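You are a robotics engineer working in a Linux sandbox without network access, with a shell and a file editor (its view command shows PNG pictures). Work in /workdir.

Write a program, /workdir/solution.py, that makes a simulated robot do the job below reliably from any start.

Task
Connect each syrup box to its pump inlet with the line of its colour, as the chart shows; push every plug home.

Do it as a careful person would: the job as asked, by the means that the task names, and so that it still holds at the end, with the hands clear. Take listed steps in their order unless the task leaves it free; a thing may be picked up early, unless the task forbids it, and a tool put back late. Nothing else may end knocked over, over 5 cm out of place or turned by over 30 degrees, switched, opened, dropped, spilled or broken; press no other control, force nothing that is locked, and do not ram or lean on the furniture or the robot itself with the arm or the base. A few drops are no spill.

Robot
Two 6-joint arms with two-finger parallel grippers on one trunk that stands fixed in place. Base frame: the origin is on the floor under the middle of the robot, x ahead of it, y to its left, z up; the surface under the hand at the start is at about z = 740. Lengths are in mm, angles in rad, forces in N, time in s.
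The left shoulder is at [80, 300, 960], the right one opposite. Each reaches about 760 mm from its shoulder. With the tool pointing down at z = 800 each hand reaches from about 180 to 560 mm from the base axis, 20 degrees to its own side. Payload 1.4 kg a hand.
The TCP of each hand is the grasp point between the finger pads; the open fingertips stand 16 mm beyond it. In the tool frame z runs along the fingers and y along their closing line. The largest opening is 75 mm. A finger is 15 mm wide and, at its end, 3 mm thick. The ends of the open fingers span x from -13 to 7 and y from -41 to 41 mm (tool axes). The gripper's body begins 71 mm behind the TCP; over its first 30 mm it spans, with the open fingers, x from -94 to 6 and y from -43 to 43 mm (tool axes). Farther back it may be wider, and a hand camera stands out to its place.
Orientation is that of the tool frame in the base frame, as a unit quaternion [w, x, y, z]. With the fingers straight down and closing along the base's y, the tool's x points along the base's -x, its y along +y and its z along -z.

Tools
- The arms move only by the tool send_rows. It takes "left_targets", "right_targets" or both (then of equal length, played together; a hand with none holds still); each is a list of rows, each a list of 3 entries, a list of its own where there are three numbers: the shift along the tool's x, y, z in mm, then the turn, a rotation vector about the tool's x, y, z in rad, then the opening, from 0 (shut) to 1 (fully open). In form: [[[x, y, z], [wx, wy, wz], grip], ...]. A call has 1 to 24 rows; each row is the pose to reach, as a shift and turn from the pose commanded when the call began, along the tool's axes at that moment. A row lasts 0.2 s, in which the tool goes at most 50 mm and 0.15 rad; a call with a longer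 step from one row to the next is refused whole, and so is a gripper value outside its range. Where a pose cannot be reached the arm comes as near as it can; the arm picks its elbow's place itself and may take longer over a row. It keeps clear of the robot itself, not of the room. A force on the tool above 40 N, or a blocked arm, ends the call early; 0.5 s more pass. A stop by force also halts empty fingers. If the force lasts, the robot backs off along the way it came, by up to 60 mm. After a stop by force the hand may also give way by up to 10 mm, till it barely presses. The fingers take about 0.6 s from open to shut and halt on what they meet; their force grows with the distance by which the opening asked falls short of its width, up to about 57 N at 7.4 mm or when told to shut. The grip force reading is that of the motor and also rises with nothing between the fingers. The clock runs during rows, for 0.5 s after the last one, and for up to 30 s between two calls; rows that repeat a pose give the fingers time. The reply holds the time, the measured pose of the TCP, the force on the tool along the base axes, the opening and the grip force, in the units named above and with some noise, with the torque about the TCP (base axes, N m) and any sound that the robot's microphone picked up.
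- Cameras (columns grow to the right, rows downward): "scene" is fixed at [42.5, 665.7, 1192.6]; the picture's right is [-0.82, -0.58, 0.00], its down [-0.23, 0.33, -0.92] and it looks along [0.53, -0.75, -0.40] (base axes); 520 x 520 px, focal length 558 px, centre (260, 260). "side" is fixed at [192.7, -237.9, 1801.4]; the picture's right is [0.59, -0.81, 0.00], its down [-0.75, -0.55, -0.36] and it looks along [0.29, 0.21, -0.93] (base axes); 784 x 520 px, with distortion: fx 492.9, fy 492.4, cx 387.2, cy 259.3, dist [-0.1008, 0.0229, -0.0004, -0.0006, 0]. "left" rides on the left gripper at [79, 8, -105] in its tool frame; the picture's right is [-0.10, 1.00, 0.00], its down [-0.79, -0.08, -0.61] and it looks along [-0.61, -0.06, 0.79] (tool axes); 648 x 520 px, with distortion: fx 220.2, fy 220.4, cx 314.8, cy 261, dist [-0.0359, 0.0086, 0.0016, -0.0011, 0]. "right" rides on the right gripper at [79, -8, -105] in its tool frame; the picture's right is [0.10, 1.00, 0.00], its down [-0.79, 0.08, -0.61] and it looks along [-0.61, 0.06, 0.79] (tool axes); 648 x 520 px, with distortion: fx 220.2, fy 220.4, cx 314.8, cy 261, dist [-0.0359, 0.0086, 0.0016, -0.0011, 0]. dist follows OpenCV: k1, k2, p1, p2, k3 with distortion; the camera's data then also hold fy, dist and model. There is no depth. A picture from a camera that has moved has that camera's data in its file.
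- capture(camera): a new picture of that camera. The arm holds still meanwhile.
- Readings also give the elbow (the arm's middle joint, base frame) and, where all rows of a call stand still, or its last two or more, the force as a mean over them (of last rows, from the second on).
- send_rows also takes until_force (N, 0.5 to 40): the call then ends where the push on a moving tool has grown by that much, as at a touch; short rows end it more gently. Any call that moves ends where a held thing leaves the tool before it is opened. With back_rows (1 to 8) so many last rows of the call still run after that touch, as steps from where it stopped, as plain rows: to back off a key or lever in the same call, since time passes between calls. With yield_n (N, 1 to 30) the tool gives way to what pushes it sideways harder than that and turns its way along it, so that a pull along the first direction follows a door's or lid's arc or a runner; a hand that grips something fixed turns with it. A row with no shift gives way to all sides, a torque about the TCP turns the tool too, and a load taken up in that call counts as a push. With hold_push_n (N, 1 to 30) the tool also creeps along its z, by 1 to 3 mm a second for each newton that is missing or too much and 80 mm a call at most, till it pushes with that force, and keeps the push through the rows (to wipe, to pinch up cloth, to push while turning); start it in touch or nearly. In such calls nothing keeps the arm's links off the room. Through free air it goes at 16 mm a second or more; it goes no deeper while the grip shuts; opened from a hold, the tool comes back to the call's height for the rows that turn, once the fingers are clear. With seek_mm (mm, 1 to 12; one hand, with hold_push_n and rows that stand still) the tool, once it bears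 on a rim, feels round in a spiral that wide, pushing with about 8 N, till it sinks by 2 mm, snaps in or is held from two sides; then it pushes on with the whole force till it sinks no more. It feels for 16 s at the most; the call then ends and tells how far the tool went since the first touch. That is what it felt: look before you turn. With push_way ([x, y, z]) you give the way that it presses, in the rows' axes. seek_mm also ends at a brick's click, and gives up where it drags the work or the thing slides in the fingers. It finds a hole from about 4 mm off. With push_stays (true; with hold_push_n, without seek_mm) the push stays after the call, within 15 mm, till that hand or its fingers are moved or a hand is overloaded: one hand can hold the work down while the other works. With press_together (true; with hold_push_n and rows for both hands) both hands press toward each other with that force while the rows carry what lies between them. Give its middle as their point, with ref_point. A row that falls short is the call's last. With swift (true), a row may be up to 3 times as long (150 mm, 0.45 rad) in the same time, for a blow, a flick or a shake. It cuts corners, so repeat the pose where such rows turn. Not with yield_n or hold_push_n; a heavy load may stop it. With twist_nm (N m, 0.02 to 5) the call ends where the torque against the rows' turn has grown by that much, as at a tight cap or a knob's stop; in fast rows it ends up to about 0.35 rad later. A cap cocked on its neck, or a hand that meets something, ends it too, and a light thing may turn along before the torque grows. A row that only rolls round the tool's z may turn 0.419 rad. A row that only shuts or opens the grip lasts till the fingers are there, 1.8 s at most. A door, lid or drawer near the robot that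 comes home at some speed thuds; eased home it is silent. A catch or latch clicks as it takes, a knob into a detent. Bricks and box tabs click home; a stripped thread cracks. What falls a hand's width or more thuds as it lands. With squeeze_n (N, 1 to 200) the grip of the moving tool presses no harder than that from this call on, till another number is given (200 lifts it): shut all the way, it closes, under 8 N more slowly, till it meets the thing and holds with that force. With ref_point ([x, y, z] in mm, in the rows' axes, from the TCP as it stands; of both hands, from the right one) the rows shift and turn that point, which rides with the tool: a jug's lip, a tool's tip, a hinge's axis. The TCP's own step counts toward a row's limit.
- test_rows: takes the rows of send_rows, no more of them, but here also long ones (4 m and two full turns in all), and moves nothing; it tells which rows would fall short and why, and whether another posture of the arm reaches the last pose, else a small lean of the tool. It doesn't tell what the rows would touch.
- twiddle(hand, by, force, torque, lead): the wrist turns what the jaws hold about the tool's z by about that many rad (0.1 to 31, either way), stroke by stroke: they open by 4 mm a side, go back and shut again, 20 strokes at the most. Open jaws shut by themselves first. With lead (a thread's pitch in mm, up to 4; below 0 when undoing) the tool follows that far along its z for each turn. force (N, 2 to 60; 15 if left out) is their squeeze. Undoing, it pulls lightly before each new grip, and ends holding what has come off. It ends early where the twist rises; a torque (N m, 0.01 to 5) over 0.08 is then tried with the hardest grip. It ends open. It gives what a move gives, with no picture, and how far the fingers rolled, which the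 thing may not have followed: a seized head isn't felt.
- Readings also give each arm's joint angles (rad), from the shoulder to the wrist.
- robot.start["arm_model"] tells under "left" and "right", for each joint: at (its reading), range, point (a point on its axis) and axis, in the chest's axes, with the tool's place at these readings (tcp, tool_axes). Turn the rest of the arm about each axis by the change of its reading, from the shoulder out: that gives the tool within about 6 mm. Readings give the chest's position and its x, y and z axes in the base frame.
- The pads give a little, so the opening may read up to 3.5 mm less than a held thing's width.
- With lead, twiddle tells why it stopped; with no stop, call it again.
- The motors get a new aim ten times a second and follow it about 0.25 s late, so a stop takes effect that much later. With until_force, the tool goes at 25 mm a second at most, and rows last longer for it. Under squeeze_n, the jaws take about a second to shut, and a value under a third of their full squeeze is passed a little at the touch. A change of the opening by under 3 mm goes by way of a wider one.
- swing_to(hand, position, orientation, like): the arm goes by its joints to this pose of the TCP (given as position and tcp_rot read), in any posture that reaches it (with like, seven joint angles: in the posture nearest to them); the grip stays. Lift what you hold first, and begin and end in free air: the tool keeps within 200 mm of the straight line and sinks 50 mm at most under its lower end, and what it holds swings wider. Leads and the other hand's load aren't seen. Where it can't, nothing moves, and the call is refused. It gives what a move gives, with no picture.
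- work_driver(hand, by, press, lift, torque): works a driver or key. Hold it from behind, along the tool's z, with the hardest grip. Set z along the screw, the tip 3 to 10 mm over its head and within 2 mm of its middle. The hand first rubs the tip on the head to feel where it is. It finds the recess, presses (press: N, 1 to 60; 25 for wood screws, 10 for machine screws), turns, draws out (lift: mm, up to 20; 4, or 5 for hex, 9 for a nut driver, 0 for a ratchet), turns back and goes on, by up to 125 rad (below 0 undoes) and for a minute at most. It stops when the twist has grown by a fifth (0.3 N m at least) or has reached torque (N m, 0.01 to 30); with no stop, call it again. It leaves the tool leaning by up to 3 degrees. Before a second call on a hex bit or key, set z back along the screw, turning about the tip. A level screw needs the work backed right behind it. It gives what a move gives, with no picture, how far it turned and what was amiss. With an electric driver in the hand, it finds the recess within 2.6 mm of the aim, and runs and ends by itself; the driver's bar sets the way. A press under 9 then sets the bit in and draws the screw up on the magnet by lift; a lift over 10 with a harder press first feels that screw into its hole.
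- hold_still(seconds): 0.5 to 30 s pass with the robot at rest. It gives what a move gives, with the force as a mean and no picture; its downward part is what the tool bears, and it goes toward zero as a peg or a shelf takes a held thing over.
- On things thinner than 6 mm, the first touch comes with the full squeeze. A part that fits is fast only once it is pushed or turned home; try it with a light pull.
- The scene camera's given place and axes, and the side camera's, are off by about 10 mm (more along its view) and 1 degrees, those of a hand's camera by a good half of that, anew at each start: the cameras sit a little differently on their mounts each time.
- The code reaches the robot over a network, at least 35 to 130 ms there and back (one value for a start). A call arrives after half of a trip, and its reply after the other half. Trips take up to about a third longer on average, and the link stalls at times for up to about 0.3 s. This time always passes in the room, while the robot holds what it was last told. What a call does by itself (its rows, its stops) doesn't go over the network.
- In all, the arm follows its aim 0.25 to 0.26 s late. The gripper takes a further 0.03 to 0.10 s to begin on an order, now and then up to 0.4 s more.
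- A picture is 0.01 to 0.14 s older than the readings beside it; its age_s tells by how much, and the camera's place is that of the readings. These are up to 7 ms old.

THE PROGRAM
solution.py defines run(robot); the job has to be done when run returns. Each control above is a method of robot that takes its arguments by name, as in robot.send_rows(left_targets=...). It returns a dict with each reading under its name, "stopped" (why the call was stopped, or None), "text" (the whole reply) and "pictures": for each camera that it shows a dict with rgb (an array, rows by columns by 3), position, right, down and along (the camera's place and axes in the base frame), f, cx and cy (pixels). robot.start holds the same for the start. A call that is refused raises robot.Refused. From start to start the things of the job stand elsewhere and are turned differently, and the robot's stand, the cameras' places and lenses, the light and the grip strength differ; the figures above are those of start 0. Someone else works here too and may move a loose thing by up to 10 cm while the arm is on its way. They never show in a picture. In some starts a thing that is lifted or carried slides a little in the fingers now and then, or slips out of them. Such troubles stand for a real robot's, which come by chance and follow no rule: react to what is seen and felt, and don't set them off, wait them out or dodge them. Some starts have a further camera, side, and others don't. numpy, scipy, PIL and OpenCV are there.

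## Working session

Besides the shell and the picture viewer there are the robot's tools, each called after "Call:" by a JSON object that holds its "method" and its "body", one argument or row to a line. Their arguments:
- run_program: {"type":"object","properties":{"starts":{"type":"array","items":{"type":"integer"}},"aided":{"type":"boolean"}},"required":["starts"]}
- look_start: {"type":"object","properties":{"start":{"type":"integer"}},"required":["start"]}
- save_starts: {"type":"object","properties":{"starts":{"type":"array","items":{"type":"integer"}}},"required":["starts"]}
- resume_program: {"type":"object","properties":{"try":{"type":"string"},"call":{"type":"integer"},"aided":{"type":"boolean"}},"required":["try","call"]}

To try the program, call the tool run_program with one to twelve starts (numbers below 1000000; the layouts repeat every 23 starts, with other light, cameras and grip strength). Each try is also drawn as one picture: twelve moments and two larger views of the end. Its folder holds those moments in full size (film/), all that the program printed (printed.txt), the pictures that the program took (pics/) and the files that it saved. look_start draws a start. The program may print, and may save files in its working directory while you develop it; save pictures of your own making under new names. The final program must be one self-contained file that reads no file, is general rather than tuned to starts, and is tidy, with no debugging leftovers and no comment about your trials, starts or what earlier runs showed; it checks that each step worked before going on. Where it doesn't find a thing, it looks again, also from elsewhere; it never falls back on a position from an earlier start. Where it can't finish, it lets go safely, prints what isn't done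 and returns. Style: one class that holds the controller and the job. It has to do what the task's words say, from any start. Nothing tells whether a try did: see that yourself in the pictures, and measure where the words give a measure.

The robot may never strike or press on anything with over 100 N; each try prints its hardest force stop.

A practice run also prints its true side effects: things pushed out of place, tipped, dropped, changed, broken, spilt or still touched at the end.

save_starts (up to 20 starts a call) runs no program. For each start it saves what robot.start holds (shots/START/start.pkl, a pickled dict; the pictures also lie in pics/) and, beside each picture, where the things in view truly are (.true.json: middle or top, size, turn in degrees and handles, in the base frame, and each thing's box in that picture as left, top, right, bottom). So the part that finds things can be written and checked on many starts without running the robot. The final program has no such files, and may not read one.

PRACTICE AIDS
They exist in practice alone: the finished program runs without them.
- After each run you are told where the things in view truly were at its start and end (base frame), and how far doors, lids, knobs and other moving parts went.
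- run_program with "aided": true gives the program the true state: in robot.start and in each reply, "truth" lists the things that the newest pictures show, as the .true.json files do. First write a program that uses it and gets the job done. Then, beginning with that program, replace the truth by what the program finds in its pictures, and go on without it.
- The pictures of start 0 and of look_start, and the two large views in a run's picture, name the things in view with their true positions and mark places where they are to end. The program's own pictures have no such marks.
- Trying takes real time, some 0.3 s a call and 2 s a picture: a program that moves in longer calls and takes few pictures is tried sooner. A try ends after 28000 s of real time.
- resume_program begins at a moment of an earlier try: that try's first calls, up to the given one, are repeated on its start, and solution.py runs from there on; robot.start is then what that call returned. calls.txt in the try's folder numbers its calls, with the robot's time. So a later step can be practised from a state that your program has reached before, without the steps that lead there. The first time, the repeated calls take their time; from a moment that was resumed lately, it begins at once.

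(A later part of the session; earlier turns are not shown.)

```bash
cd /workdir && ls && wc -l parts/*.py && cat mk.sh e9.py dev.py && cat parts/0head.py parts/1motion.py
```

```text
__pycache__
base.py
cam.py
dev.py
e1.py
e10.py
e11.py
e12.py
e2.py
e3.py
e4.py
e5.py
e6.py
e7.py
e8.py
e9.py
ed.py
kin.py
lg.sh
mk.sh
mont.py
parts
pics
replay.py
runs
shots
sm.py
solution.py
start0
t_a.py
t_b.py
t_block.py
t_c.py
t_chart.py
t_col.py
t_cov.py
t_d.py
t_dim.py
t_f.py
t_find.py
t_fing.py
t_held.py
t_hold.py
t_hold2.py
t_hold3.py
t_hold4.py
t_hold5.py
t_hold6.py
t_hold7.py
t_ik.py
t_kin.py
t_mock.py
t_mod.py
t_moved.py
t_peck.py
t_plan.py
t_plug.py
t_port.py
t_rect.py
t_reg.py
t_stiff.py
t_v.py
tmp
top.py
v_.py
vis.py
   97 parts/0head.py
  238 parts/1motion.py
  395 parts/2vision.py
  121 parts/3plugs.py
   47 parts/4chart.py
  212 parts/5plan.py
  333 parts/6handle.py
  192 parts/7job.py
 1635 total
#!/bin/bash
cd /workdir; cat parts/*.py dev.py $1 > solution.py; python3 -m py_compile solution.py
def run(robot):
    global TIME_LIMIT
    TIME_LIMIT=1100
    r=Rec(robot); j=r.job=SyrupLines(r)
    try: j.run()
    except Exception: log(traceback.format_exc())
    log('END',j.reading['clock'],[(p.colour,p.front) for p in j.ports if not p.done])


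# ======================= development harness =======================
import pickle, time, traceback
np.set_printoptions(precision=2, suppress=True, linewidth=220)
_LOG = open("log.txt", "w")
def log(*a):
    print(*a, file=_LOG, flush=True)
class Rec:
    def __init__(s, robot):
        s.r = robot; s.start = robot.start; s.Refused = robot.Refused; s.n = 0; s.truth = robot.start.get("truth"); s.job = None
        s.f = open("calls.pkl", "wb"); pickle.dump(robot.start, s.f)
    def __getattr__(s, k):
        fn = getattr(s.r, k)
        def g(**kw):
            try: r = fn(**kw)
            except s.Refused as e:
                log("REFUSED", k, e); raise
            s.n += 1
            if r.get("truth"): s.truth = r["truth"]
            if r.get("stopped"): log("#%d STOPPED" % s.n, r["stopped"])
            for line in r["text"].split("\n"):
                if not line.startswith(("clock", "left_", "right_", "chest", "taken", "left joints", "right joints", "truth", "stops so far", "stopped in")): log("#%d   ~" % s.n, line[:200])
            d = {a: b for a, b in r.items() if a not in ("pictures", "text", "left", "right", "scene", "side")}
            if k == "capture":
                p = dict(r["pictures"][kw["camera"]]); p["rgb"] = cv2.imencode(".png", p["rgb"])[1]; d["pic"] = p
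                d["job"] = pickle.dumps({a: b for a, b in vars(s.job).items() if a not in ("robot", "views", "ground") and not callable(b)})
            pickle.dump((s.n, k, kw, d), s.f); s.f.flush()
            return r
        return g
def restore(robot, run, n):
    import glob
    f = open(glob.glob('/workdir/runs/%s/calls.pkl' % run)[0], 'rb'); start = pickle.load(f)
    while True:
        m, k, kw, d = pickle.load(f)
        if m == n: break
    r = Rec(robot); r.start = start; r.n = n
    r.f = open("calls.pkl", "wb"); pickle.dump(start, r.f)
    j = r.job = SyrupLines(r); vars(j).update(pickle.loads(d['job']))
    return r, j
def tr(r, name):
    return [(t['centre'], t.get('yaw'), t.get('tilt')) for t in (r.truth or []) if t['name'].startswith(name)]
def G(g):
    return g and "%s lean%d sk%d o%d %s %.1f" % ((g.arm.name, g.sense, round(g.tilt / DEG)), round(g.lean / DEG), round(g.skew / DEG), g.opening, "direct" if g.direct else "relay", g.cost)
def H(j, arm):
    P, R = j.pose(arm); h = arm.held; c = P + R @ (h.centre + 2 * h.axis); a = R @ h.axis
    o = "held %s %.1f" % (h.centre, np.degrees(np.arctan2(h.axis[2], -h.axis[0])))
    T = tr(j.robot, h.colour + " plug")
    if T:
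        t = min(T, key=lambda t: np.linalg.norm(t[0] - c)); o += " true-est %s yaw %s/%.1f tilt %s/%.1f" % (t[0] - c, t[1], np.degrees(np.arctan2(a[1], a[0])), t[2], np.degrees(np.arccos(a[2])))
    return o
"""Connects each syrup box to its pump inlet with the line of its colour.

Lengths are in mm, angles in rad. A pose is a pair (position, rotation matrix).
"Read" poses are those that the motors report; all others are corrected by a
calibration that the hand cameras keep up against the fronts of boxes and pump.
"""
import itertools
from types import SimpleNamespace as Record

import cv2
import numpy as np
from scipy.optimize import linear_sum_assignment
from scipy.spatial.transform import Rotation

DEG = np.pi / 180
X, Y, Z = np.eye(3)
SPOKES = np.array([(0, np.cos(a), np.sin(a)) for a in np.arange(24) * 15 * DEG])
SIDES = {"left": 1, "right": -1}
JOINTS = [0, 1, 3, 4, 5, 6]
JOINT_STIFFNESS = np.array([80e3, 80e3, 80e3, 10e3, 10e3, 10e3])  # N mm / rad
JOINT_SLACK = np.array([2.5, 1.5, 2, 4, 4, 4]) / 1000  # their play from picture to picture
# How far a joint's aim leads it when it runs down and up; refined while working.
FRICTION_LEAD = np.array([[-6, -22, -18, -17, -16, -15], [6, 18, 12, 16, 16, 15]]) / 1000
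MOST_STRAIN = np.array([40, 40, 40, 80, 80, 80]) / 1000  # extra lead against a line's pull

# Hue, its tolerance and the least saturation of each line and label.
COLOURS = {"red": (2, 12, 0.5), "yellow": (49, 8, 0.52), "blue": (223, 18, 0.4),
           "orange": (23.5, 7, 0.5), "green": (120, 34, 0.32)}
# The digits 1 to 5 as pen strokes: x and y of each point in turn.
DIGITS = [(2, 5, 9, 0, 9, 24, 1, 24, 16, 24),
          (1, 6, 4, 1, 8, 0, 13, 1, 15, 6, 12, 11, 4, 18, 1, 24, 16, 24),
          (1, 5, 4, 1, 10, 0, 14, 3, 14, 8, 7, 12, 14, 14, 15, 19, 12, 23, 5, 24, 1, 19),
          (12, 24, 12, 0, 0, 17, 17, 17),
          (15, 0, 3, 0, 2, 11, 8, 9, 14, 11, 15, 17, 13, 23, 5, 24, 1, 19)]
TABLE_COLOUR = np.array([200, 185, 160])
FRONTS = [*COLOURS, "pump"]

TABLE = 740.0
SIGHT = 750.0  # how far a hand camera sees well
TRUNK_LIMIT = 192.0  # the least x of a hand camera
SOCKET_HEIGHT = 45.0
INLET_PITCH = 46.0
SIZES = {name: np.array([150, 250, 120] if name == "pump" else [150, 110, 135]) for name in FRONTS}
GRID_STEP = 2
GRID = np.moveaxis(np.mgrid[170:690:GRID_STEP, -720:720:GRID_STEP, TABLE:TABLE + 1][..., 0], 0, 2)

# A plug, measured along its axis from the middle of its coloured barrel.
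BARREL_RADIUS = 9.0
BARREL_END = 15.0
NOZZLE_END = 31.0
FERRULE_END = -27.0
LINE_LENGTH = 550.0
SEEN = 0.36  # the share of its outline at which a plug in a socket counts as seen

# The hand leans back by TILT to keep its body off the boxes; TIP is then its lowest point.
TILT = 40 * DEG
TIP = np.array([5.7, 0.0, 16.0])
WRIST = np.array([-44.0, 0.0, -166.0])
GRASP_BEHIND = 10.0
HELD_WIDTH = (13.5, 17.9)
HOVER, OVER_HOSES, ON_TABLE = 75.0, 5.5, -3.0  # heights aimed at with TIP
CARRY_PACE = 28.0
TIME_LIMIT = 1800.0

# Where the tip is aimed, aside and above a socket, and where it feels round from there.
# It is run OVERRUN past the socket's face, and so slides down that by a few mm.
AIM = np.array([0.0, 1.6])
PECKS = np.array([(0, 0), (0, -2.2), (0, 2.5), (2, 0), (-2, 0),
                  (0, 0), (1.8, -3), (-1.8, -3), (2, 3), (-2, 3)])
OVERRUN = 5.0
LIGHT_PUSHES, HARD_PUSHES = (3.0, 6.5, 10.0), (18.0, 22.0, 26.0)  # N

# Places to look from: x, y, z, heading and tilt. The outlooks' x counts from the row of fronts.
APART = (320, 320, 1010, 0, 0)
SURVEY = [(330, 160, 960, -10, 42), (340, 300, 930, -50, 30), (340, 240, 940, 30, 35)]
FARTHER_OUT = [(330, 450, 980, 0, 40), (330, 120, 1020, -25, 30), (330, 330, 1020, 15, 30)]
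OUTLOOKS = [(-160, 320, 925, 0, 13), (-135, 170, 960, -10, 8), (-145, 430, 940, -10, 12)]


class SyrupLines:
    def __init__(self, robot):
        self.robot = robot
        self.reading = dict(robot.start)
        self.arms = {name: self.make_arm(name, 13 * i) for i, name in enumerate(SIDES)}
        # The calibration holds, for each arm, joint offsets, shoulder sag and camera
        # mount, and then x, y and turn of each front.
        arm = [0.01, 0.02, 0.02, 0.04, 0.04, 0.06, 0.02, 7, 7, 7, 0.01, 0.01, 0.01]
        self.state = np.zeros(26 + 3 * len(FRONTS))
        self.spread = np.diag(np.square(2 * arm + [50, 50, 0.2] * len(FRONTS)))
        self.slots = {name: slice(26 + 3 * i, 29 + 3 * i) for i, name in enumerate(FRONTS)}
        self.found = set()
        self.chart = np.zeros((5, 5))
        self.ports = []
        self.ground = {}
        self.failed = []
        self.snapped = False

    # ---------------------------------------------------------------- geometry

    @staticmethod
    def turn(vector):
        return cv2.Rodrigues(np.asarray(vector, float))[0]

    @staticmethod
    def turn_of(matrix):
        return Rotation.from_matrix(matrix).as_rotvec()

    @staticmethod
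    def unit(vectors):
        return vectors / (np.linalg.norm(vectors, axis=-1, keepdims=True) + 1e-12)

    @staticmethod
    def level(heading):
        return np.array([np.cos(heading), np.sin(heading), 0.0])

    @staticmethod
    def heading_of(axis):
        return np.arctan2(axis[1], axis[0])

    def attitude(self, heading, tilt, lean=0.0):
        """Tool axes: fingers down, camera looking along heading, leaning back and aside."""
        return (self.turn(heading * Z) @ self.turn(lean * X) @ self.turn(-tilt * Y)
                @ np.diag([-1.0, 1.0, -1.0]))

    def make_arm(self, name, first):
        start = self.robot.start
        model = start["arm_model"][name]
        chest, axes = np.array(start["chest position"]), np.array(start["chest axes"])
        tool = Rotation.from_matrix((np.array(model["tool_axes"]) @ axes).T).as_matrix()
        picture = start["pictures"][name]
        upright = np.c_[picture["right"], picture["down"], picture["along"]] * [-1, -1, 1]
        arm = Record(
            name=name, side=SIDES[name], slot=slice(first, first + 13),
            zero=np.array(model["at"])[JOINTS], limits=np.array(model["range"])[JOINTS].T,
            points=chest + np.array(model["point"])[JOINTS] @ axes,
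            axes=self.unit(np.array(model["axis"])[JOINTS] @ axes),
            tool=(chest + np.array(model["tcp"]) @ axes, tool),
            lead=FRICTION_LEAD.copy(), slack=np.zeros(6), strain=np.zeros(6),
            held=None, gains=None, opening=min(start[name + "_opening"], 75.0))
        arm.camera = ((picture["position"] - arm.tool[0]) @ tool,
                      Rotation.from_matrix(tool.T @ upright).as_matrix())
        arm.joints = self.inverse(arm, self.read_pose(arm), arm.zero)[0]
        arm.aim = arm.joints.copy()
        return arm

    def forward(self, arm, joints):
        """The tool's position and axes, and a point on and the direction of each joint axis."""
        turn, shift, points, axes = np.eye(3), np.zeros(3), [], []
        for point, axis, angle in zip(arm.points, arm.axes, joints - arm.zero):
            points.append(turn @ point + shift)
            axes.append(turn @ axis)
            turn = turn @ self.turn(axis * angle)
            shift = points[-1] - turn @ point
        return turn @ arm.tool[0] + shift, turn @ arm.tool[1], np.array(points), np.array(axes)

    def inverse(self, arm, pose, joints=(0, 0.9, 1.6, 0.3, 1.57, 0)):
        """Joint angles for a pose, without regard to their ends, and whether they reach it."""
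        joints = np.array(joints, float)
        for _ in range(30):
            position, turn, points, axes = self.forward(arm, joints)
            error = np.r_[(pose[0] - position) / 200, self.turn_of(pose[1] @ turn.T)]
            if error @ error < 1e-9:
                return joints, True
            rates = np.c_[np.cross(axes, position - points) / 200, axes]
            step = np.linalg.solve(rates @ rates.T + 1e-3 * np.eye(6), rates @ error)
            joints += step * min(1.0, 0.5 / np.abs(step).max())
        return joints, False

    def read_pose(self, arm):
        w, x, y, z = self.reading[arm.name + "_tcp_rot"]
        return (np.array(self.reading[arm.name + "_position"], float),
                Rotation.from_quat([x, y, z, w]).as_matrix())

    def reach_of(self, arm, joints):
        """How far out the wrist is, from about -1 to 1: the shoulder sags with it."""
        points = self.forward(arm, joints)[2]
        return np.linalg.norm((points[3] - points[1])[:2]) / 200 - 1.5

    def offsets(self, arm, joints):
        """True joint angles less read ones."""
        own = self.state[arm.slot]
        return own[:6] + arm.slack + np.eye(6)[1] * own[6] * self.reach_of(arm, joints)

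    def pose(self, arm):
        return self.forward(arm, arm.joints + self.offsets(arm, arm.joints))[:2]

    def joints_for(self, arm, pose, margin=0.0):
        """The joint readings at which the tool has this pose, or None if there are none."""
        joints, reached = self.inverse(arm, pose)
        joints -= self.offsets(arm, joints)
        low, high = arm.limits
        stretched = joints[2] < 0.35 + 2 * margin
        if not reached or stretched or min(*(joints - low), *(high - joints)) < 0.035 + margin:
            return None
        position, turn = self.forward(arm, joints)[:2]
        return joints if (position + turn @ arm.camera[0])[0] > TRUNK_LIMIT else None

    # ------------------------------------------------------------------ motion

    def note(self, reply):
        self.reading.update(reply)
        self.snapped |= "snap" in str(reply.get("heard"))
        for arm in self.arms.values():
            joints = np.array(self.reading[arm.name + "_joint angles"])[JOINTS]
            arm.joints = self.inverse(arm, self.read_pose(arm), joints)[0]

    def send(self, arm, aims, **options):
        """Plays joint aims as rows, one each; False if the robot stopped on the way."""
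        aims = np.clip(aims, arm.limits[0] + 0.004, arm.limits[1] - 0.004)
        for first in range(0, len(aims), 24):
            origin, axes = self.forward(arm, arm.aim)[:2]
            rows = []
            for aim in aims[first:first + 24]:
                position, turn = self.forward(arm, aim)[:2]
                rows.append([((position - origin) @ axes).tolist(),
                             self.turn_of(axes.T @ turn).tolist(), arm.opening / 75])
            try:
                self.note(self.robot.send_rows(**{arm.name + "_targets": rows}, **options))
                failed = self.reading["stopped"] or "out of reach" in self.reading["text"]
            except self.robot.Refused:
                failed = True
            arm.aim = aim
            if failed:
                for either in self.arms.values():
                    self.rest(either)
                return False
        return True

    def rest(self, arm):
        """Commands the pose where the arm is, so that the commanded pose is known."""
        arm.aim = arm.joints.copy()
        try:
            self.note(self.robot.swing_to(
                hand=arm.name, position=self.reading[arm.name + "_position"],
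                orientation=self.reading[arm.name + "_tcp_rot"],
                like=self.reading[arm.name + "_joint angles"]))
        except self.robot.Refused:
            pass

    def steps(self, arm, start, goal, pace):
        """Joint aims from start to goal that move the tool by at most pace each."""
        probes = [self.forward(arm, joints) for joints in np.linspace(start, goal, 7)]
        count = max(max(np.linalg.norm(b[0] - a[0]) / pace,
                        np.linalg.norm(self.turn_of(a[1].T @ b[1])) / min(0.13, pace / 120))
                    for a, b in zip(probes, probes[1:]))
        return list(np.linspace(start, goal, int(6 * count) + 2)[1:])

    def led(self, arm, joints, change):
        """The aim at which joints that run in the sense of change come to rest there."""
        return joints + np.where(change > 0, arm.lead[1], arm.lead[0])

    def learn_friction(self, arm, goal, change):
        for j in np.flatnonzero(np.abs(change) > 0.012):
            arm.lead[int(change[j] > 0), j] += np.clip(goal[j] - arm.joints[j], -0.015, 0.015) / 2
        arm.lead = np.clip(arm.lead, FRICTION_LEAD - 0.03, FRICTION_LEAD + 0.03)

    def drive(self, arm, way, pace=35.0, learn=True):
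        """Goes through joint readings, leading each joint by what its friction holds back."""
        aims = [arm.aim]
        for previous, goal in zip([arm.joints, *way], way):
            change = goal - previous
            aim = np.where(np.abs(change) > 0.001, self.led(arm, goal, change), aims[-1])
            aims += self.steps(arm, aims[-1], aim, pace)
        easing = [aims[-1] + share * (aims[-2] - aims[-1]) for share in (0.4, 0.12, 0, 0)]
        if not self.send(arm, aims[1:-1] + easing):
            return False
        if learn and not arm.held:
            self.learn_friction(arm, goal, change)
        return True

    def move(self, arm, *poses, pace=35.0, learn=True):
        """Goes through poses; False if one is out of reach or the arm was stopped."""
        way = [self.joints_for(arm, pose) for pose in poses]
        return all(joints is not None for joints in way) and self.drive(arm, way, pace, learn)

    def run_up(self, arm, pose, point, way):
        """A joint motion that brings a point of the tool straight in and turns every joint."""
        goal, changes = self.inverse(arm, pose)[0], []
        for yaw, pitch in itertools.product((-0.03, 0, 0.03), repeat=2):
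            turn = self.turn(yaw * Z) @ pose[1] @ self.turn(pitch * Y)
            start = pose[0] + (pose[1] - turn) @ point - 12 * way
            changes.append(goal - self.inverse(arm, (start, turn), goal)[0])
        return max(changes, key=lambda change: np.abs(change[:5]).min())

    def land(self, arm, pose, run_up, gain):
        """Backs off and runs up to a pose: joints that start from rest would stick or jump.

        The share gain of what they miss it by is added to their lead for the next time.
        """
        goal = self.joints_for(arm, pose)
        if goal is None:
            return False
        back = self.led(arm, goal + arm.strain - run_up, -run_up)
        aim = self.led(arm, goal + arm.strain, run_up)
        if not self.send(arm, [*self.steps(arm, arm.aim, back, 15), back,
                               *np.linspace(aim - run_up, aim, 5), aim]):
            return False
        missed = np.clip(goal - arm.joints, -MOST_STRAIN / 2, MOST_STRAIN / 2)
        arm.strain = np.clip(arm.strain + gain * missed, -MOST_STRAIN, MOST_STRAIN)
        return True

    def press(self, arm, pose, point, force):
        """Aims so far past a pose that the soft joints there bear a force at a tool's point.

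        A hard push is left to the robot's force control, and taken off again at once.
        """
        goal = self.joints_for(arm, pose, -0.08)
        if goal is None:
            return
        ahead = self.inverse(arm, (pose[0] + 2 * self.unit(force), pose[1]), goal)[0]
        change = ahead - self.offsets(arm, goal) - goal
        position, turn, pivots, hinges = self.forward(arm, ahead)
        give = np.cross(hinges, position + turn @ point - pivots) @ force / JOINT_STIFFNESS
        aim = np.where(np.abs(change) > 0.001, self.led(arm, goal, change), goal) + give
        aims = self.steps(arm, arm.aim, aim + arm.strain, 45)
        if np.linalg.norm(force) < HARD_PUSHES[0] - 1:
            self.send(arm, aims)
        else:
            way = self.unit(force) @ self.forward(arm, arm.aim)[1]
            self.send(arm, aims + aims[-1:] * 4, push_way=way.tolist(),
                      hold_push_n=float(np.linalg.norm(force)))
            log('   hard', self.robot.n, self.reading[arm.name + '_force'], self.reading.get(arm.name + '_mean force'), self.pose(arm)[0] - pose[0], self.turn_of(self.pose(arm)[1] @ pose[1].T) / DEG)
            self.rest(arm)

    def relax(self, arm):
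        self.send(arm, self.steps(arm, arm.aim, arm.joints + arm.lead.mean(axis=0) + arm.strain, 45))

    def grip(self, arm, opening):
        """Sets the fingers' opening and gives the one that they reach."""
        arm.opening = opening
        for _ in range(3):
            if self.send(arm, [arm.aim] * 2):
                break
        return self.reading[arm.name + "_opening"]
```

```bash
cd /workdir && cat parts/2vision.py
```

```text
    # ---------------------------------------------------------------- pictures

    def snap(self, arm):
        """A new picture from a hand camera, turned upright, with its colour maps."""
        picture = self.robot.capture(camera=arm.name)["pictures"][arm.name]
        rgb = np.asarray(picture["rgb"])[::-1, ::-1].astype(np.float32)
        size = np.array(rgb.shape[1::-1])
        view = Record(
            arm=arm, joints=arm.joints, opening=self.reading[arm.name + "_opening"], size=size,
            focal=np.array([picture["f"], picture.get("fy", picture["f"])]),
            centre=size - 1 - np.array([picture["cx"], picture["cy"]]),
            lens=np.array(picture.get("dist", np.zeros(5))) * [1, 1, -1, -1, 1])
        self.place_camera(view)
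        self.mask_view(view)
        if arm.gains is None:
            arm.gains = self.balance(view, rgb)
        view.rgb = rgb * arm.gains
        view.maps = self.colour_maps(view.rgb, np.clip((rgb[..., 0] - 238) / 14, 0, 1))
        return view

    def balance(self, view, rgb):
        """A camera's gains that give the table under its hand a standard colour."""
        spots = np.mgrid[0:150:5, -150:150:5, 0:1].reshape(3, -1).T + [*view.tool[0][:2], TABLE]
        colours = self.sample(rgb, self.project(view, spots)) + 1
        unclipped = colours[colours[:, 0] <= max(240, np.percentile(colours[:, 0], 20))]
        tint = np.median(unclipped / unclipped[:, 2:], axis=0)
        return np.float32(TABLE_COLOUR / (tint * np.percentile(colours[:, 2], 75)))

    @staticmethod
    def colour_maps(rgb, glare):
        """How well each pixel fits each colour, from 0 to 1."""
        def above(excess, blur):
            return np.clip(excess / blur + 0.5, 0, 1)

        smooth = cv2.GaussianBlur(rgb, (0, 0), 0.6)
        hue, saturation, value = cv2.split(cv2.cvtColor(smooth, cv2.COLOR_RGB2HSV))
        maps = {}
        for colour, (middle, tolerance, least) in COLOURS.items():
            if colour in ("orange", "yellow"):  # overexposure turns them greener
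                middle, tolerance = middle + 5 * glare, tolerance + 4 * glare
            if colour == "orange":  # where it is as dim as cardboard it has to be purer
                least = np.clip(least + (200 - value) / 220, least, 0.73)
            maps[colour] = (above(tolerance - np.abs((hue - middle + 180) % 360 - 180), 3)
                            * above(saturation - least, 0.1) * above(value - 25, 15))
        near = np.ones((9, 9))
        grey = maps["grey"] = smooth.min(axis=2)
        maps["pale"] = np.log((grey + 12) ** 2 / (value + 12))
        maps["white"] = above(0.36 - saturation, 0.12)
        maps["bright"] = above(grey / (cv2.dilate(grey, near) + 1) - 0.7, 0.3)
        maps["dark"] = above(0.68 - value / (cv2.dilate(value, near) + 1), 0.3)
        return maps

    def place_camera(self, view):
        arm = view.arm
        mount = self.state[arm.slot][7:]
        position, turn, view.pivots, view.hinges = self.forward(
            arm, view.joints + self.offsets(arm, view.joints))
        view.tool = position, turn
        view.eye = position + turn @ (arm.camera[0] + mount[:3])
        view.axes = turn @ self.turn(mount[3:]) @ arm.camera[1]

    @staticmethod
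    def project(view, points):
        """Pixels of points; those out of sight fall outside the picture."""
        local = (points - view.eye) @ view.axes
        depth = np.maximum(local[..., 2], 0.4 * np.hypot(local[..., 0], local[..., 1]) + 1e-6)
        x, y = local[..., 0] / depth, local[..., 1] / depth
        k1, k2, p1, p2, k3 = view.lens
        r = x * x + y * y
        gain = 1 + r * (k1 + r * (k2 + r * k3))
        bent = np.stack([x * gain + 2 * p1 * x * y + p2 * (r + 2 * x * x),
                         y * gain + 2 * p2 * x * y + p1 * (r + 2 * y * y)], -1)
        return bent * view.focal + view.centre

    @staticmethod
    def rays(view, pixels):
        bent = (np.reshape(pixels, (-1, 1, 2)) - view.centre) / view.focal
        flat = cv2.undistortPoints(bent, np.eye(3), view.lens).reshape(-1, 2)
        return np.c_[flat, np.ones(len(flat))] @ view.axes.T

    def on_level(self, view, pixels, height):
        rays = self.rays(view, pixels)
        return view.eye + rays * (height - view.eye[2]) / np.minimum(rays[:, 2:], -1e-3)

    @staticmethod
    def sample(image, pixels, outside=0.0):
        shape = pixels.shape[:-1]
        values = cv2.remap(image, pixels.reshape(shape[0], -1, 2).astype(np.float32), None,
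                           cv2.INTER_LINEAR, borderValue=(outside,) * 3)
        return values.reshape(shape + image.shape[2:])

    @staticmethod
    def finger_outline(opening, side):
        """A finger's outer edge, its end and its inner front edge, in the tool frame."""
        lines = ([(5.7, 2.8, 15), (5.7, 7.55, -11.5), (5.7, 20.4, -42)],
                 [(5.2, 0.4, 16), (5.2, 1.4, 16)],
                 [(-16.1, 0.2, 5), (-50.4, 2.2, -35)])
        return [(np.array(line) + Y * opening / 2) * [1, side, 1] for line in lines]

    def cover(self, view, solids):
        """The pixels that convex solids cover, each given by its corners."""
        mask = np.zeros(view.size[::-1], np.float32)
        for corners in solids:
            if np.max((corners - view.eye) @ view.axes[:, 2]) > 30:
                pixels = np.rint(self.project(view, corners)).astype(np.int32)
                cv2.fillConvexPoly(mask, cv2.convexHull(pixels), 1.0)
        return mask

    def plug_corners(self, centre, axis):
        aside = self.unit(np.cross(Z, axis))
        spokes = SPOKES[:, 1:] @ [aside, np.cross(axis, aside)]
        return centre + np.vstack([along * axis + radius * spokes for along, radius in (
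            (BARREL_END, BARREL_RADIUS), (-BARREL_END, BARREL_RADIUS), (FERRULE_END - 10, 3))])

    def mask_view(self, view):
        """Notes the pixels that the camera's own gripper covers, and plugs off the table."""
        position, turn = view.tool
        parts = [np.array(list(itertools.product((-90, 8), (-46, 46), (-62, -190))), float)]
        for side in (1, -1):
            root = np.array([(8, 31, -62), (8, 31, -78), (8, 2, -62), (-90, 2, -71),
                             (-90, 28, -71), (5.7, 0, 16), (-8, 0, 13), (5.7, 7.5, -11.5)])
            outer, end, inner = self.finger_outline(view.opening, side)
            parts += [(root + Y * view.opening / 2) * [1, side, 1],
                      np.vstack([outer[:2], end, inner])]
        hand = self.cover(view, [position + part @ turn.T for part in parts])
        plugs = [self.seat(port) for port in self.ports if port.done]
        if view.arm.held:
            plugs.append((position + turn @ view.arm.held.centre, turn @ view.arm.held.axis))
        raised = self.cover(view, [self.plug_corners(*plug) for plug in plugs])
        view.hand = cv2.dilate(hand, np.ones((5, 5)))
        view.hidden = np.maximum(view.hand, cv2.dilate(raised, np.ones((3, 3))))

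    def in_sight(self, view, points, mask):
        return self.sample(mask, self.project(view, points), 1.0) < 0.5

    def find_edges(self, view, inside, points, along, outward, reach):
        """Looks across a model outline for the place where the map called inside ends.

        Gives the pixels found, the outline's normals in the picture, and which are sure.
        """
        pixels = self.project(view, points)
        normals = self.unit((self.project(view, points + 0.1 * along) - pixels)[:, ::-1] * [1, -1])
        out = self.project(view, points + 0.1 * outward) - pixels
        normals *= np.sign(np.sum(out * normals, axis=1, keepdims=True))
        steps = np.arange(-reach - 2, reach + 2.01, 0.5)
        across = pixels[:, None] + steps[:, None] * normals[:, None]
        rgb, member = self.sample(view.rgb, across), self.sample(view.maps[inside], across)
        slope = np.linalg.norm(rgb[:, 4:] + rgb[:, 3:-1] - rgb[:, 1:-3] - rgb[:, :-4], axis=2) / 2
        before, middle, after = slope[:, 1:-3], slope[:, 2:-2], slope[:, 3:-1]
        drop = (member[:, :-8] - member[:, 8:]) * (middle >= np.maximum(before, after))
        score = drop * np.sqrt(middle) * np.exp(-0.5 * (steps[4:-4] / reach) ** 2)
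        best = np.arange(len(points)), score.argmax(axis=1)
        bend = np.minimum(before - 2 * middle + after, -1e-6)[best]
        shift = steps[4:-4][best[1]] + 0.25 * np.clip((before - after)[best] / bend, -1, 1)
        found = pixels + shift[:, None] * normals
        framed = np.all((found > 3) & (found < view.size - 4), axis=1)
        return found, normals, framed & (drop[best] > 0.4) & (middle[best] > 7)

    def misfit(self, view, points, found, normals):
        """Distances from found edges in pixels, and their change with the points' places."""
        probes = self.project(view, points + 0.01 * np.array([0 * X, X, Y, Z])[:, None])
        distances = np.sum((probes - found) * normals, axis=2)
        return distances[0], (distances[1:] - distances[0]).T / 0.01

    # ------------------------------------------------------------- calibration

    def front(self, name):
        """The foot of a front's middle, and its axes: x leads into the box or pump."""
        x, y, heading = self.state[self.slots[name]]
        return np.array([x, y, TABLE]), self.turn(heading * Z)

    def socket(self, name, index=2):
        """A socket's mouth and the way into it; the pump's count from the left."""
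        foot, axes = self.front(name)
        return foot + axes @ [0, INLET_PITCH * (2 - index), SOCKET_HEIGHT], axes[:, 0]

    def seat(self, port):
        """Centre and axis of the barrel of a plug that is home."""
        mouth, way = self.socket(port.front, port.index)
        return mouth - BARREL_END * way, way

    @staticmethod
    def front_outline(name):
        """Rings and label of a front in its own axes: (map, points, outward directions)."""
        if name == "pump":
            rings = [12 * SPOKES + [0, INLET_PITCH * i, SOCKET_HEIGHT] for i in range(-2, 3)]
            return [("bright", np.vstack(rings), np.vstack([SPOKES] * 5))]
        label = np.vstack([np.linspace((0, -50, 128.3), (0, 50, 128.3), 20),
                           np.linspace((0, -50, 90.4), (0, 50, 90.4), 20),
                           np.linspace((0, 54.3, 95), (0, 54.3, 124), 8),
                           np.linspace((0, -54.3, 95), (0, -54.3, 124), 8)])
        return [("white", 14.4 * SPOKES + SOCKET_HEIGHT * Z, SPOKES),
                (name, label, np.repeat([Z, -Z, Y, -Y], [20, 20, 8, 8], axis=0))]

    def match_front(self, view, name, reach):
        foot, axes = self.front(name)
        rows, expected = [np.zeros((0, 7))], 0
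        for inside, local, outward in self.front_outline(name):
            points = foot + local @ axes.T
            shown = self.in_sight(view, points, view.hidden)
            shown &= np.linalg.norm(points - view.eye, axis=1) < SIGHT
            shown &= self.unit(points - view.eye) @ axes[:, 0] > 0.25
            if shown.any():
                found, normals, sure = self.find_edges(
                    view, inside, points, np.cross(outward, X) @ axes.T, outward @ axes.T, reach)
                rows.append(np.c_[local, found, normals][sure & shown])
                expected += shown.sum()
        return Record(name=name, rows=np.vstack(rows), expected=expected)

    def match_fronts(self, view, names, reach):
        self.mask_view(view)
        return [self.match_front(view, name, reach) for name in sorted(names)]

    def match_fingers(self, view, reach):
        position, turn = view.tool
        rows = []
        for side in (1, -1):
            lines = self.finger_outline(view.opening, side)
            for line, outward, count in zip(lines, (side * Y, Z, -side * Y), (14, 3, 14)):
                for a, b in zip(line, line[1:]):
                    local = np.linspace(a, b, count)
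                    found, normals, sure = self.find_edges(
                        view, "dark", position + local @ turn.T, turn @ self.unit(b - a),
                        turn @ outward, reach)
                    rows.append(np.c_[local, found, normals][sure])
        return Record(name="fingers", rows=np.vstack(rows), expected=90)

    def equations(self, view, match):
        """A match's misfit and its change with the calibration and the joints' slack."""
        origin, axes = view.tool if match.name == "fingers" else self.front(match.name)
        points = origin + match.rows[:, :3] @ axes.T
        misfit, rates = self.misfit(view, points, match.rows[:, 3:5], match.rows[:, 5:])
        table = np.zeros((len(points), len(self.state) + 6))
        own = table[:, view.arm.slot]
        own[:, 7:10] = -rates @ view.tool[1]
        own[:, 10:] = np.cross(rates, points - view.eye) @ view.tool[1]
        if match.name != "fingers":
            for j in range(6):
                own[:, j] = np.cross(rates, points - view.pivots[j]) @ view.hinges[j]
            own[:, 6] = own[:, 1] * self.reach_of(view.arm, view.joints)
            table[:, -6:] = own[:, :6]
            table[:, self.slots[match.name]] = np.c_[rates[:, :2],
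                                                     np.cross(points - origin, rates)[:, 2]]
        return misfit, table

    def adjust(self, view, rounds):
        """One robust Kalman update of the calibration from a picture.

        Each round is a function that matches the model anew and the misfit to allow in it.
        Gives the names of the matches that fit in the end, and of those that do not.
        """
        arm, count = view.arm, len(self.state)
        prior = np.r_[self.state, np.zeros(6)]
        stiffness = np.zeros((count + 6, count + 6))
        stiffness[:count, :count] = np.linalg.inv(self.spread)
        stiffness[count:, count:] = np.diag(JOINT_SLACK ** -2)
        for matcher, allowed in rounds:
            matches = [match for match in matcher() if match.expected]
            for _ in range(2):
                now = np.r_[self.state, arm.slack]
                normal, pull = stiffness.copy(), stiffness @ (prior - now)
                for match in matches:
                    match.misfit, table = self.equations(view, match)
                    weighted = table.T / (1 + (match.misfit / allowed) ** 2) ** 2 / 0.4 ** 2
                    normal += weighted @ table
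                    pull -= weighted @ match.misfit
                now += np.linalg.solve(normal, pull)
                self.state, arm.slack = now[:count], now[count:]
                self.place_camera(view)
        self.spread = np.linalg.inv(normal)[:count, :count]
        good = {m.name for m in matches if np.sum(np.abs(m.misfit) < 0.5) > 0.5 * m.expected}
        return good, {m.name for m in matches} - good

    def calibrate_mount(self, view):
        """Finds how the camera sits on its gripper from the open fingers in its picture."""
        saved = self.state.copy(), self.spread
        outlines = [self.finger_outline(view.opening, side) for side in (1, -1)]
        inner, outer = [], []
        for side, (edge, end, front) in zip((1, -1), outlines):
            for line, outward in ((edge[:2], side * Y), (edge[1:], side * Y), (front, -side * Y)):
                inner += list(np.linspace(*line, 8) - 1.5 * outward)
                outer += list(np.linspace(*line, 8) + 2.5 * outward)
        shifts = np.array(list(itertools.product(np.arange(-18, 18.1, 1.5), repeat=3)))
        shade = np.log(view.rgb.max(axis=2) + 10)
        dark, light = (self.sample(shade, self.project(
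            view, view.tool[0] + (np.array(points) - shifts[:, None]) @ view.tool[1].T))
            for points in (inner, outer))
        self.state[view.arm.slot][7:10] += shifts[np.clip(light - dark, -0.5, 0.5).sum(1).argmax()]
        self.place_camera(view)
        good, _ = self.adjust(view, [(lambda r=r: [self.match_fingers(view, r)], r / 2)
                                     for r in (4, 3, 2)])
        if not good:
            self.state, self.spread = saved
        self.place_camera(view)
        self.mask_view(view)
        return bool(good)

    def blobs(self, view, image, height):
        """Places at a height over the table where a colour is as thick as a plug, thickest first."""
        grid = GRID + height * Z
        thick = cv2.GaussianBlur(self.sample(image, self.project(view, grid)), (0, 0), 7 / GRID_STEP)
        peaks = (thick == cv2.dilate(thick, np.ones((13, 13)))) & (thick > 0.42)
        return grid[peaks][np.argsort(-thick[peaks])]

    def find_mouths(self, view):
        """Places of sockets: of dark holes in pale rings, and behind the plugs that are home."""
        grey = np.log(view.maps["grey"] + 10)
        pit = cv2.GaussianBlur(grey, (0, 0), 3.0) - cv2.GaussianBlur(grey, (0, 0), 1.2)
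        peaks = (pit == cv2.dilate(pit, np.ones((7, 7)))) & (pit > 0.08) & (view.hidden == 0)
        holes = self.on_level(view, np.argwhere(peaks)[:, ::-1] * 1.0, TABLE + SOCKET_HEIGHT)
        hole, ring, beyond = (
            np.percentile(self.sample(grey, self.project(view, holes[:, None] + radius * SPOKES)),
                          share, axis=1) for radius, share in ((0, 50), (8.5, 15), (18.5, 70)))
        mouths = list(holes[(ring > beyond + 0.2) & (ring > hole + 0.15)])
        for port in self.ports:
            if port.done:
                seat, way = self.seat(port)
                barrels = self.blobs(view, view.maps[port.colour], SOCKET_HEIGHT)
                mouths += list(barrels[np.linalg.norm(barrels - seat, axis=1) < 55][:2]
                               + BARREL_END * way)
        return np.array([mouth for mouth in mouths if np.linalg.norm(mouth - view.eye) < SIGHT])

    def find_rings(self, view):
        """Pixels of the sockets seen from above: {front: [(index, pixel), ...]}."""
        mouths = self.find_mouths(view)
        if not len(mouths):
            return {}
        pixels = self.project(view, mouths)
        label = np.array(list(itertools.product([0], range(-40, 41, 10), range(48, 82, 4))))
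        rings = {}
        for colour in COLOURS:
            share = self.sample(view.maps[colour],
                                self.project(view, mouths[:, None] + label)).mean(axis=1)
            if share.max() > 0.3:
                rings[colour] = [(2, pixels[share.argmax()])]
        for first, last in itertools.permutations(mouths, 2):
            span = first - last
            if abs(span[1] / (4 * INLET_PITCH) - 1) < 0.25 and abs(span[0]) < 80:
                gaps = np.linalg.norm(np.linspace(first, last, 5)[:, None] - mouths, axis=2)
                if gaps.min(axis=1).max() < 8:
                    rings["pump"] = list(enumerate(pixels[gaps.argmin(axis=1)]))
        return rings

    def loosen(self, name, shift, turn):
        """Allows for a front having moved by about that much."""
        self.spread = self.spread.copy()
        self.spread[self.slots[name], self.slots[name]] += np.diag([shift, shift, turn]) ** 2

    def register(self, view, names, rings):
        """Fits the calibration to the fronts in a picture, leaving out those that do not fit.

        Those in rings are sought there, the others where they were. Gives those that fit.
        """
        names = names | set(rings)
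        saved = self.state, self.spread, view.arm.slack
        while True:
            self.state, self.spread, view.arm.slack = saved[0].copy(), *saved[1:]
            self.place_camera(view)
            anchors = [self.anchor(view, name, rings[name]) for name in rings if name in names]
            rounds = [(lambda: anchors, 100.0)] * (2 if anchors else 0)
            rounds += [(lambda r=r: self.match_fronts(view, names, r), r / 2)
                       for r in (6, 4, 2.5, 1.5)]
            good, bad = self.adjust(view, rounds)
            if not bad:
                self.found |= good
                return good
            names -= bad

    def anchor(self, view, name, rings):
        """A match of a front's ring centres; the front is put there if it is new or has moved."""
        pixels = np.array([pixel for _, pixel in rings])
        places = self.on_level(view, pixels, TABLE + SOCKET_HEIGHT)
        gap = np.linalg.norm(places - [self.socket(name, i)[0] for i, _ in rings], axis=1).max()
        doubt = 500 * np.sqrt(np.trace(self.spread[view.arm.slot, view.arm.slot][:6, :6]))
        if name not in self.found or name != "pump" and (view.seen or gap > 12 + doubt):
            self.state[self.slots[name]] = *places.mean(axis=0)[:2], 0.0
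            self.loosen(name, 50, 0.2)
        elif view.seen:
            self.loosen(name, gap, gap / 100)
        rows = [[0, INLET_PITCH * (2 - index), SOCKET_HEIGHT, *pixel, *normal]
                for index, pixel in rings for normal in np.eye(2)]
        return Record(name=name, rows=np.array(rows), expected=len(rows))

    def look(self, arm, search=False):
        """Takes a picture and calibrates by it; with search it also finds new and moved fronts."""
        view = self.snap(arm)
        saved = self.state, self.spread
        view.seen = self.register(view, self.found, {})
        rings = self.find_rings(view) if search else {}
        rings = {name: pixels for name, pixels in rings.items() if name not in view.seen}
        if rings:
            self.state, self.spread = saved
            view.seen = self.register(view, view.seen or self.found, rings)
        return view
```

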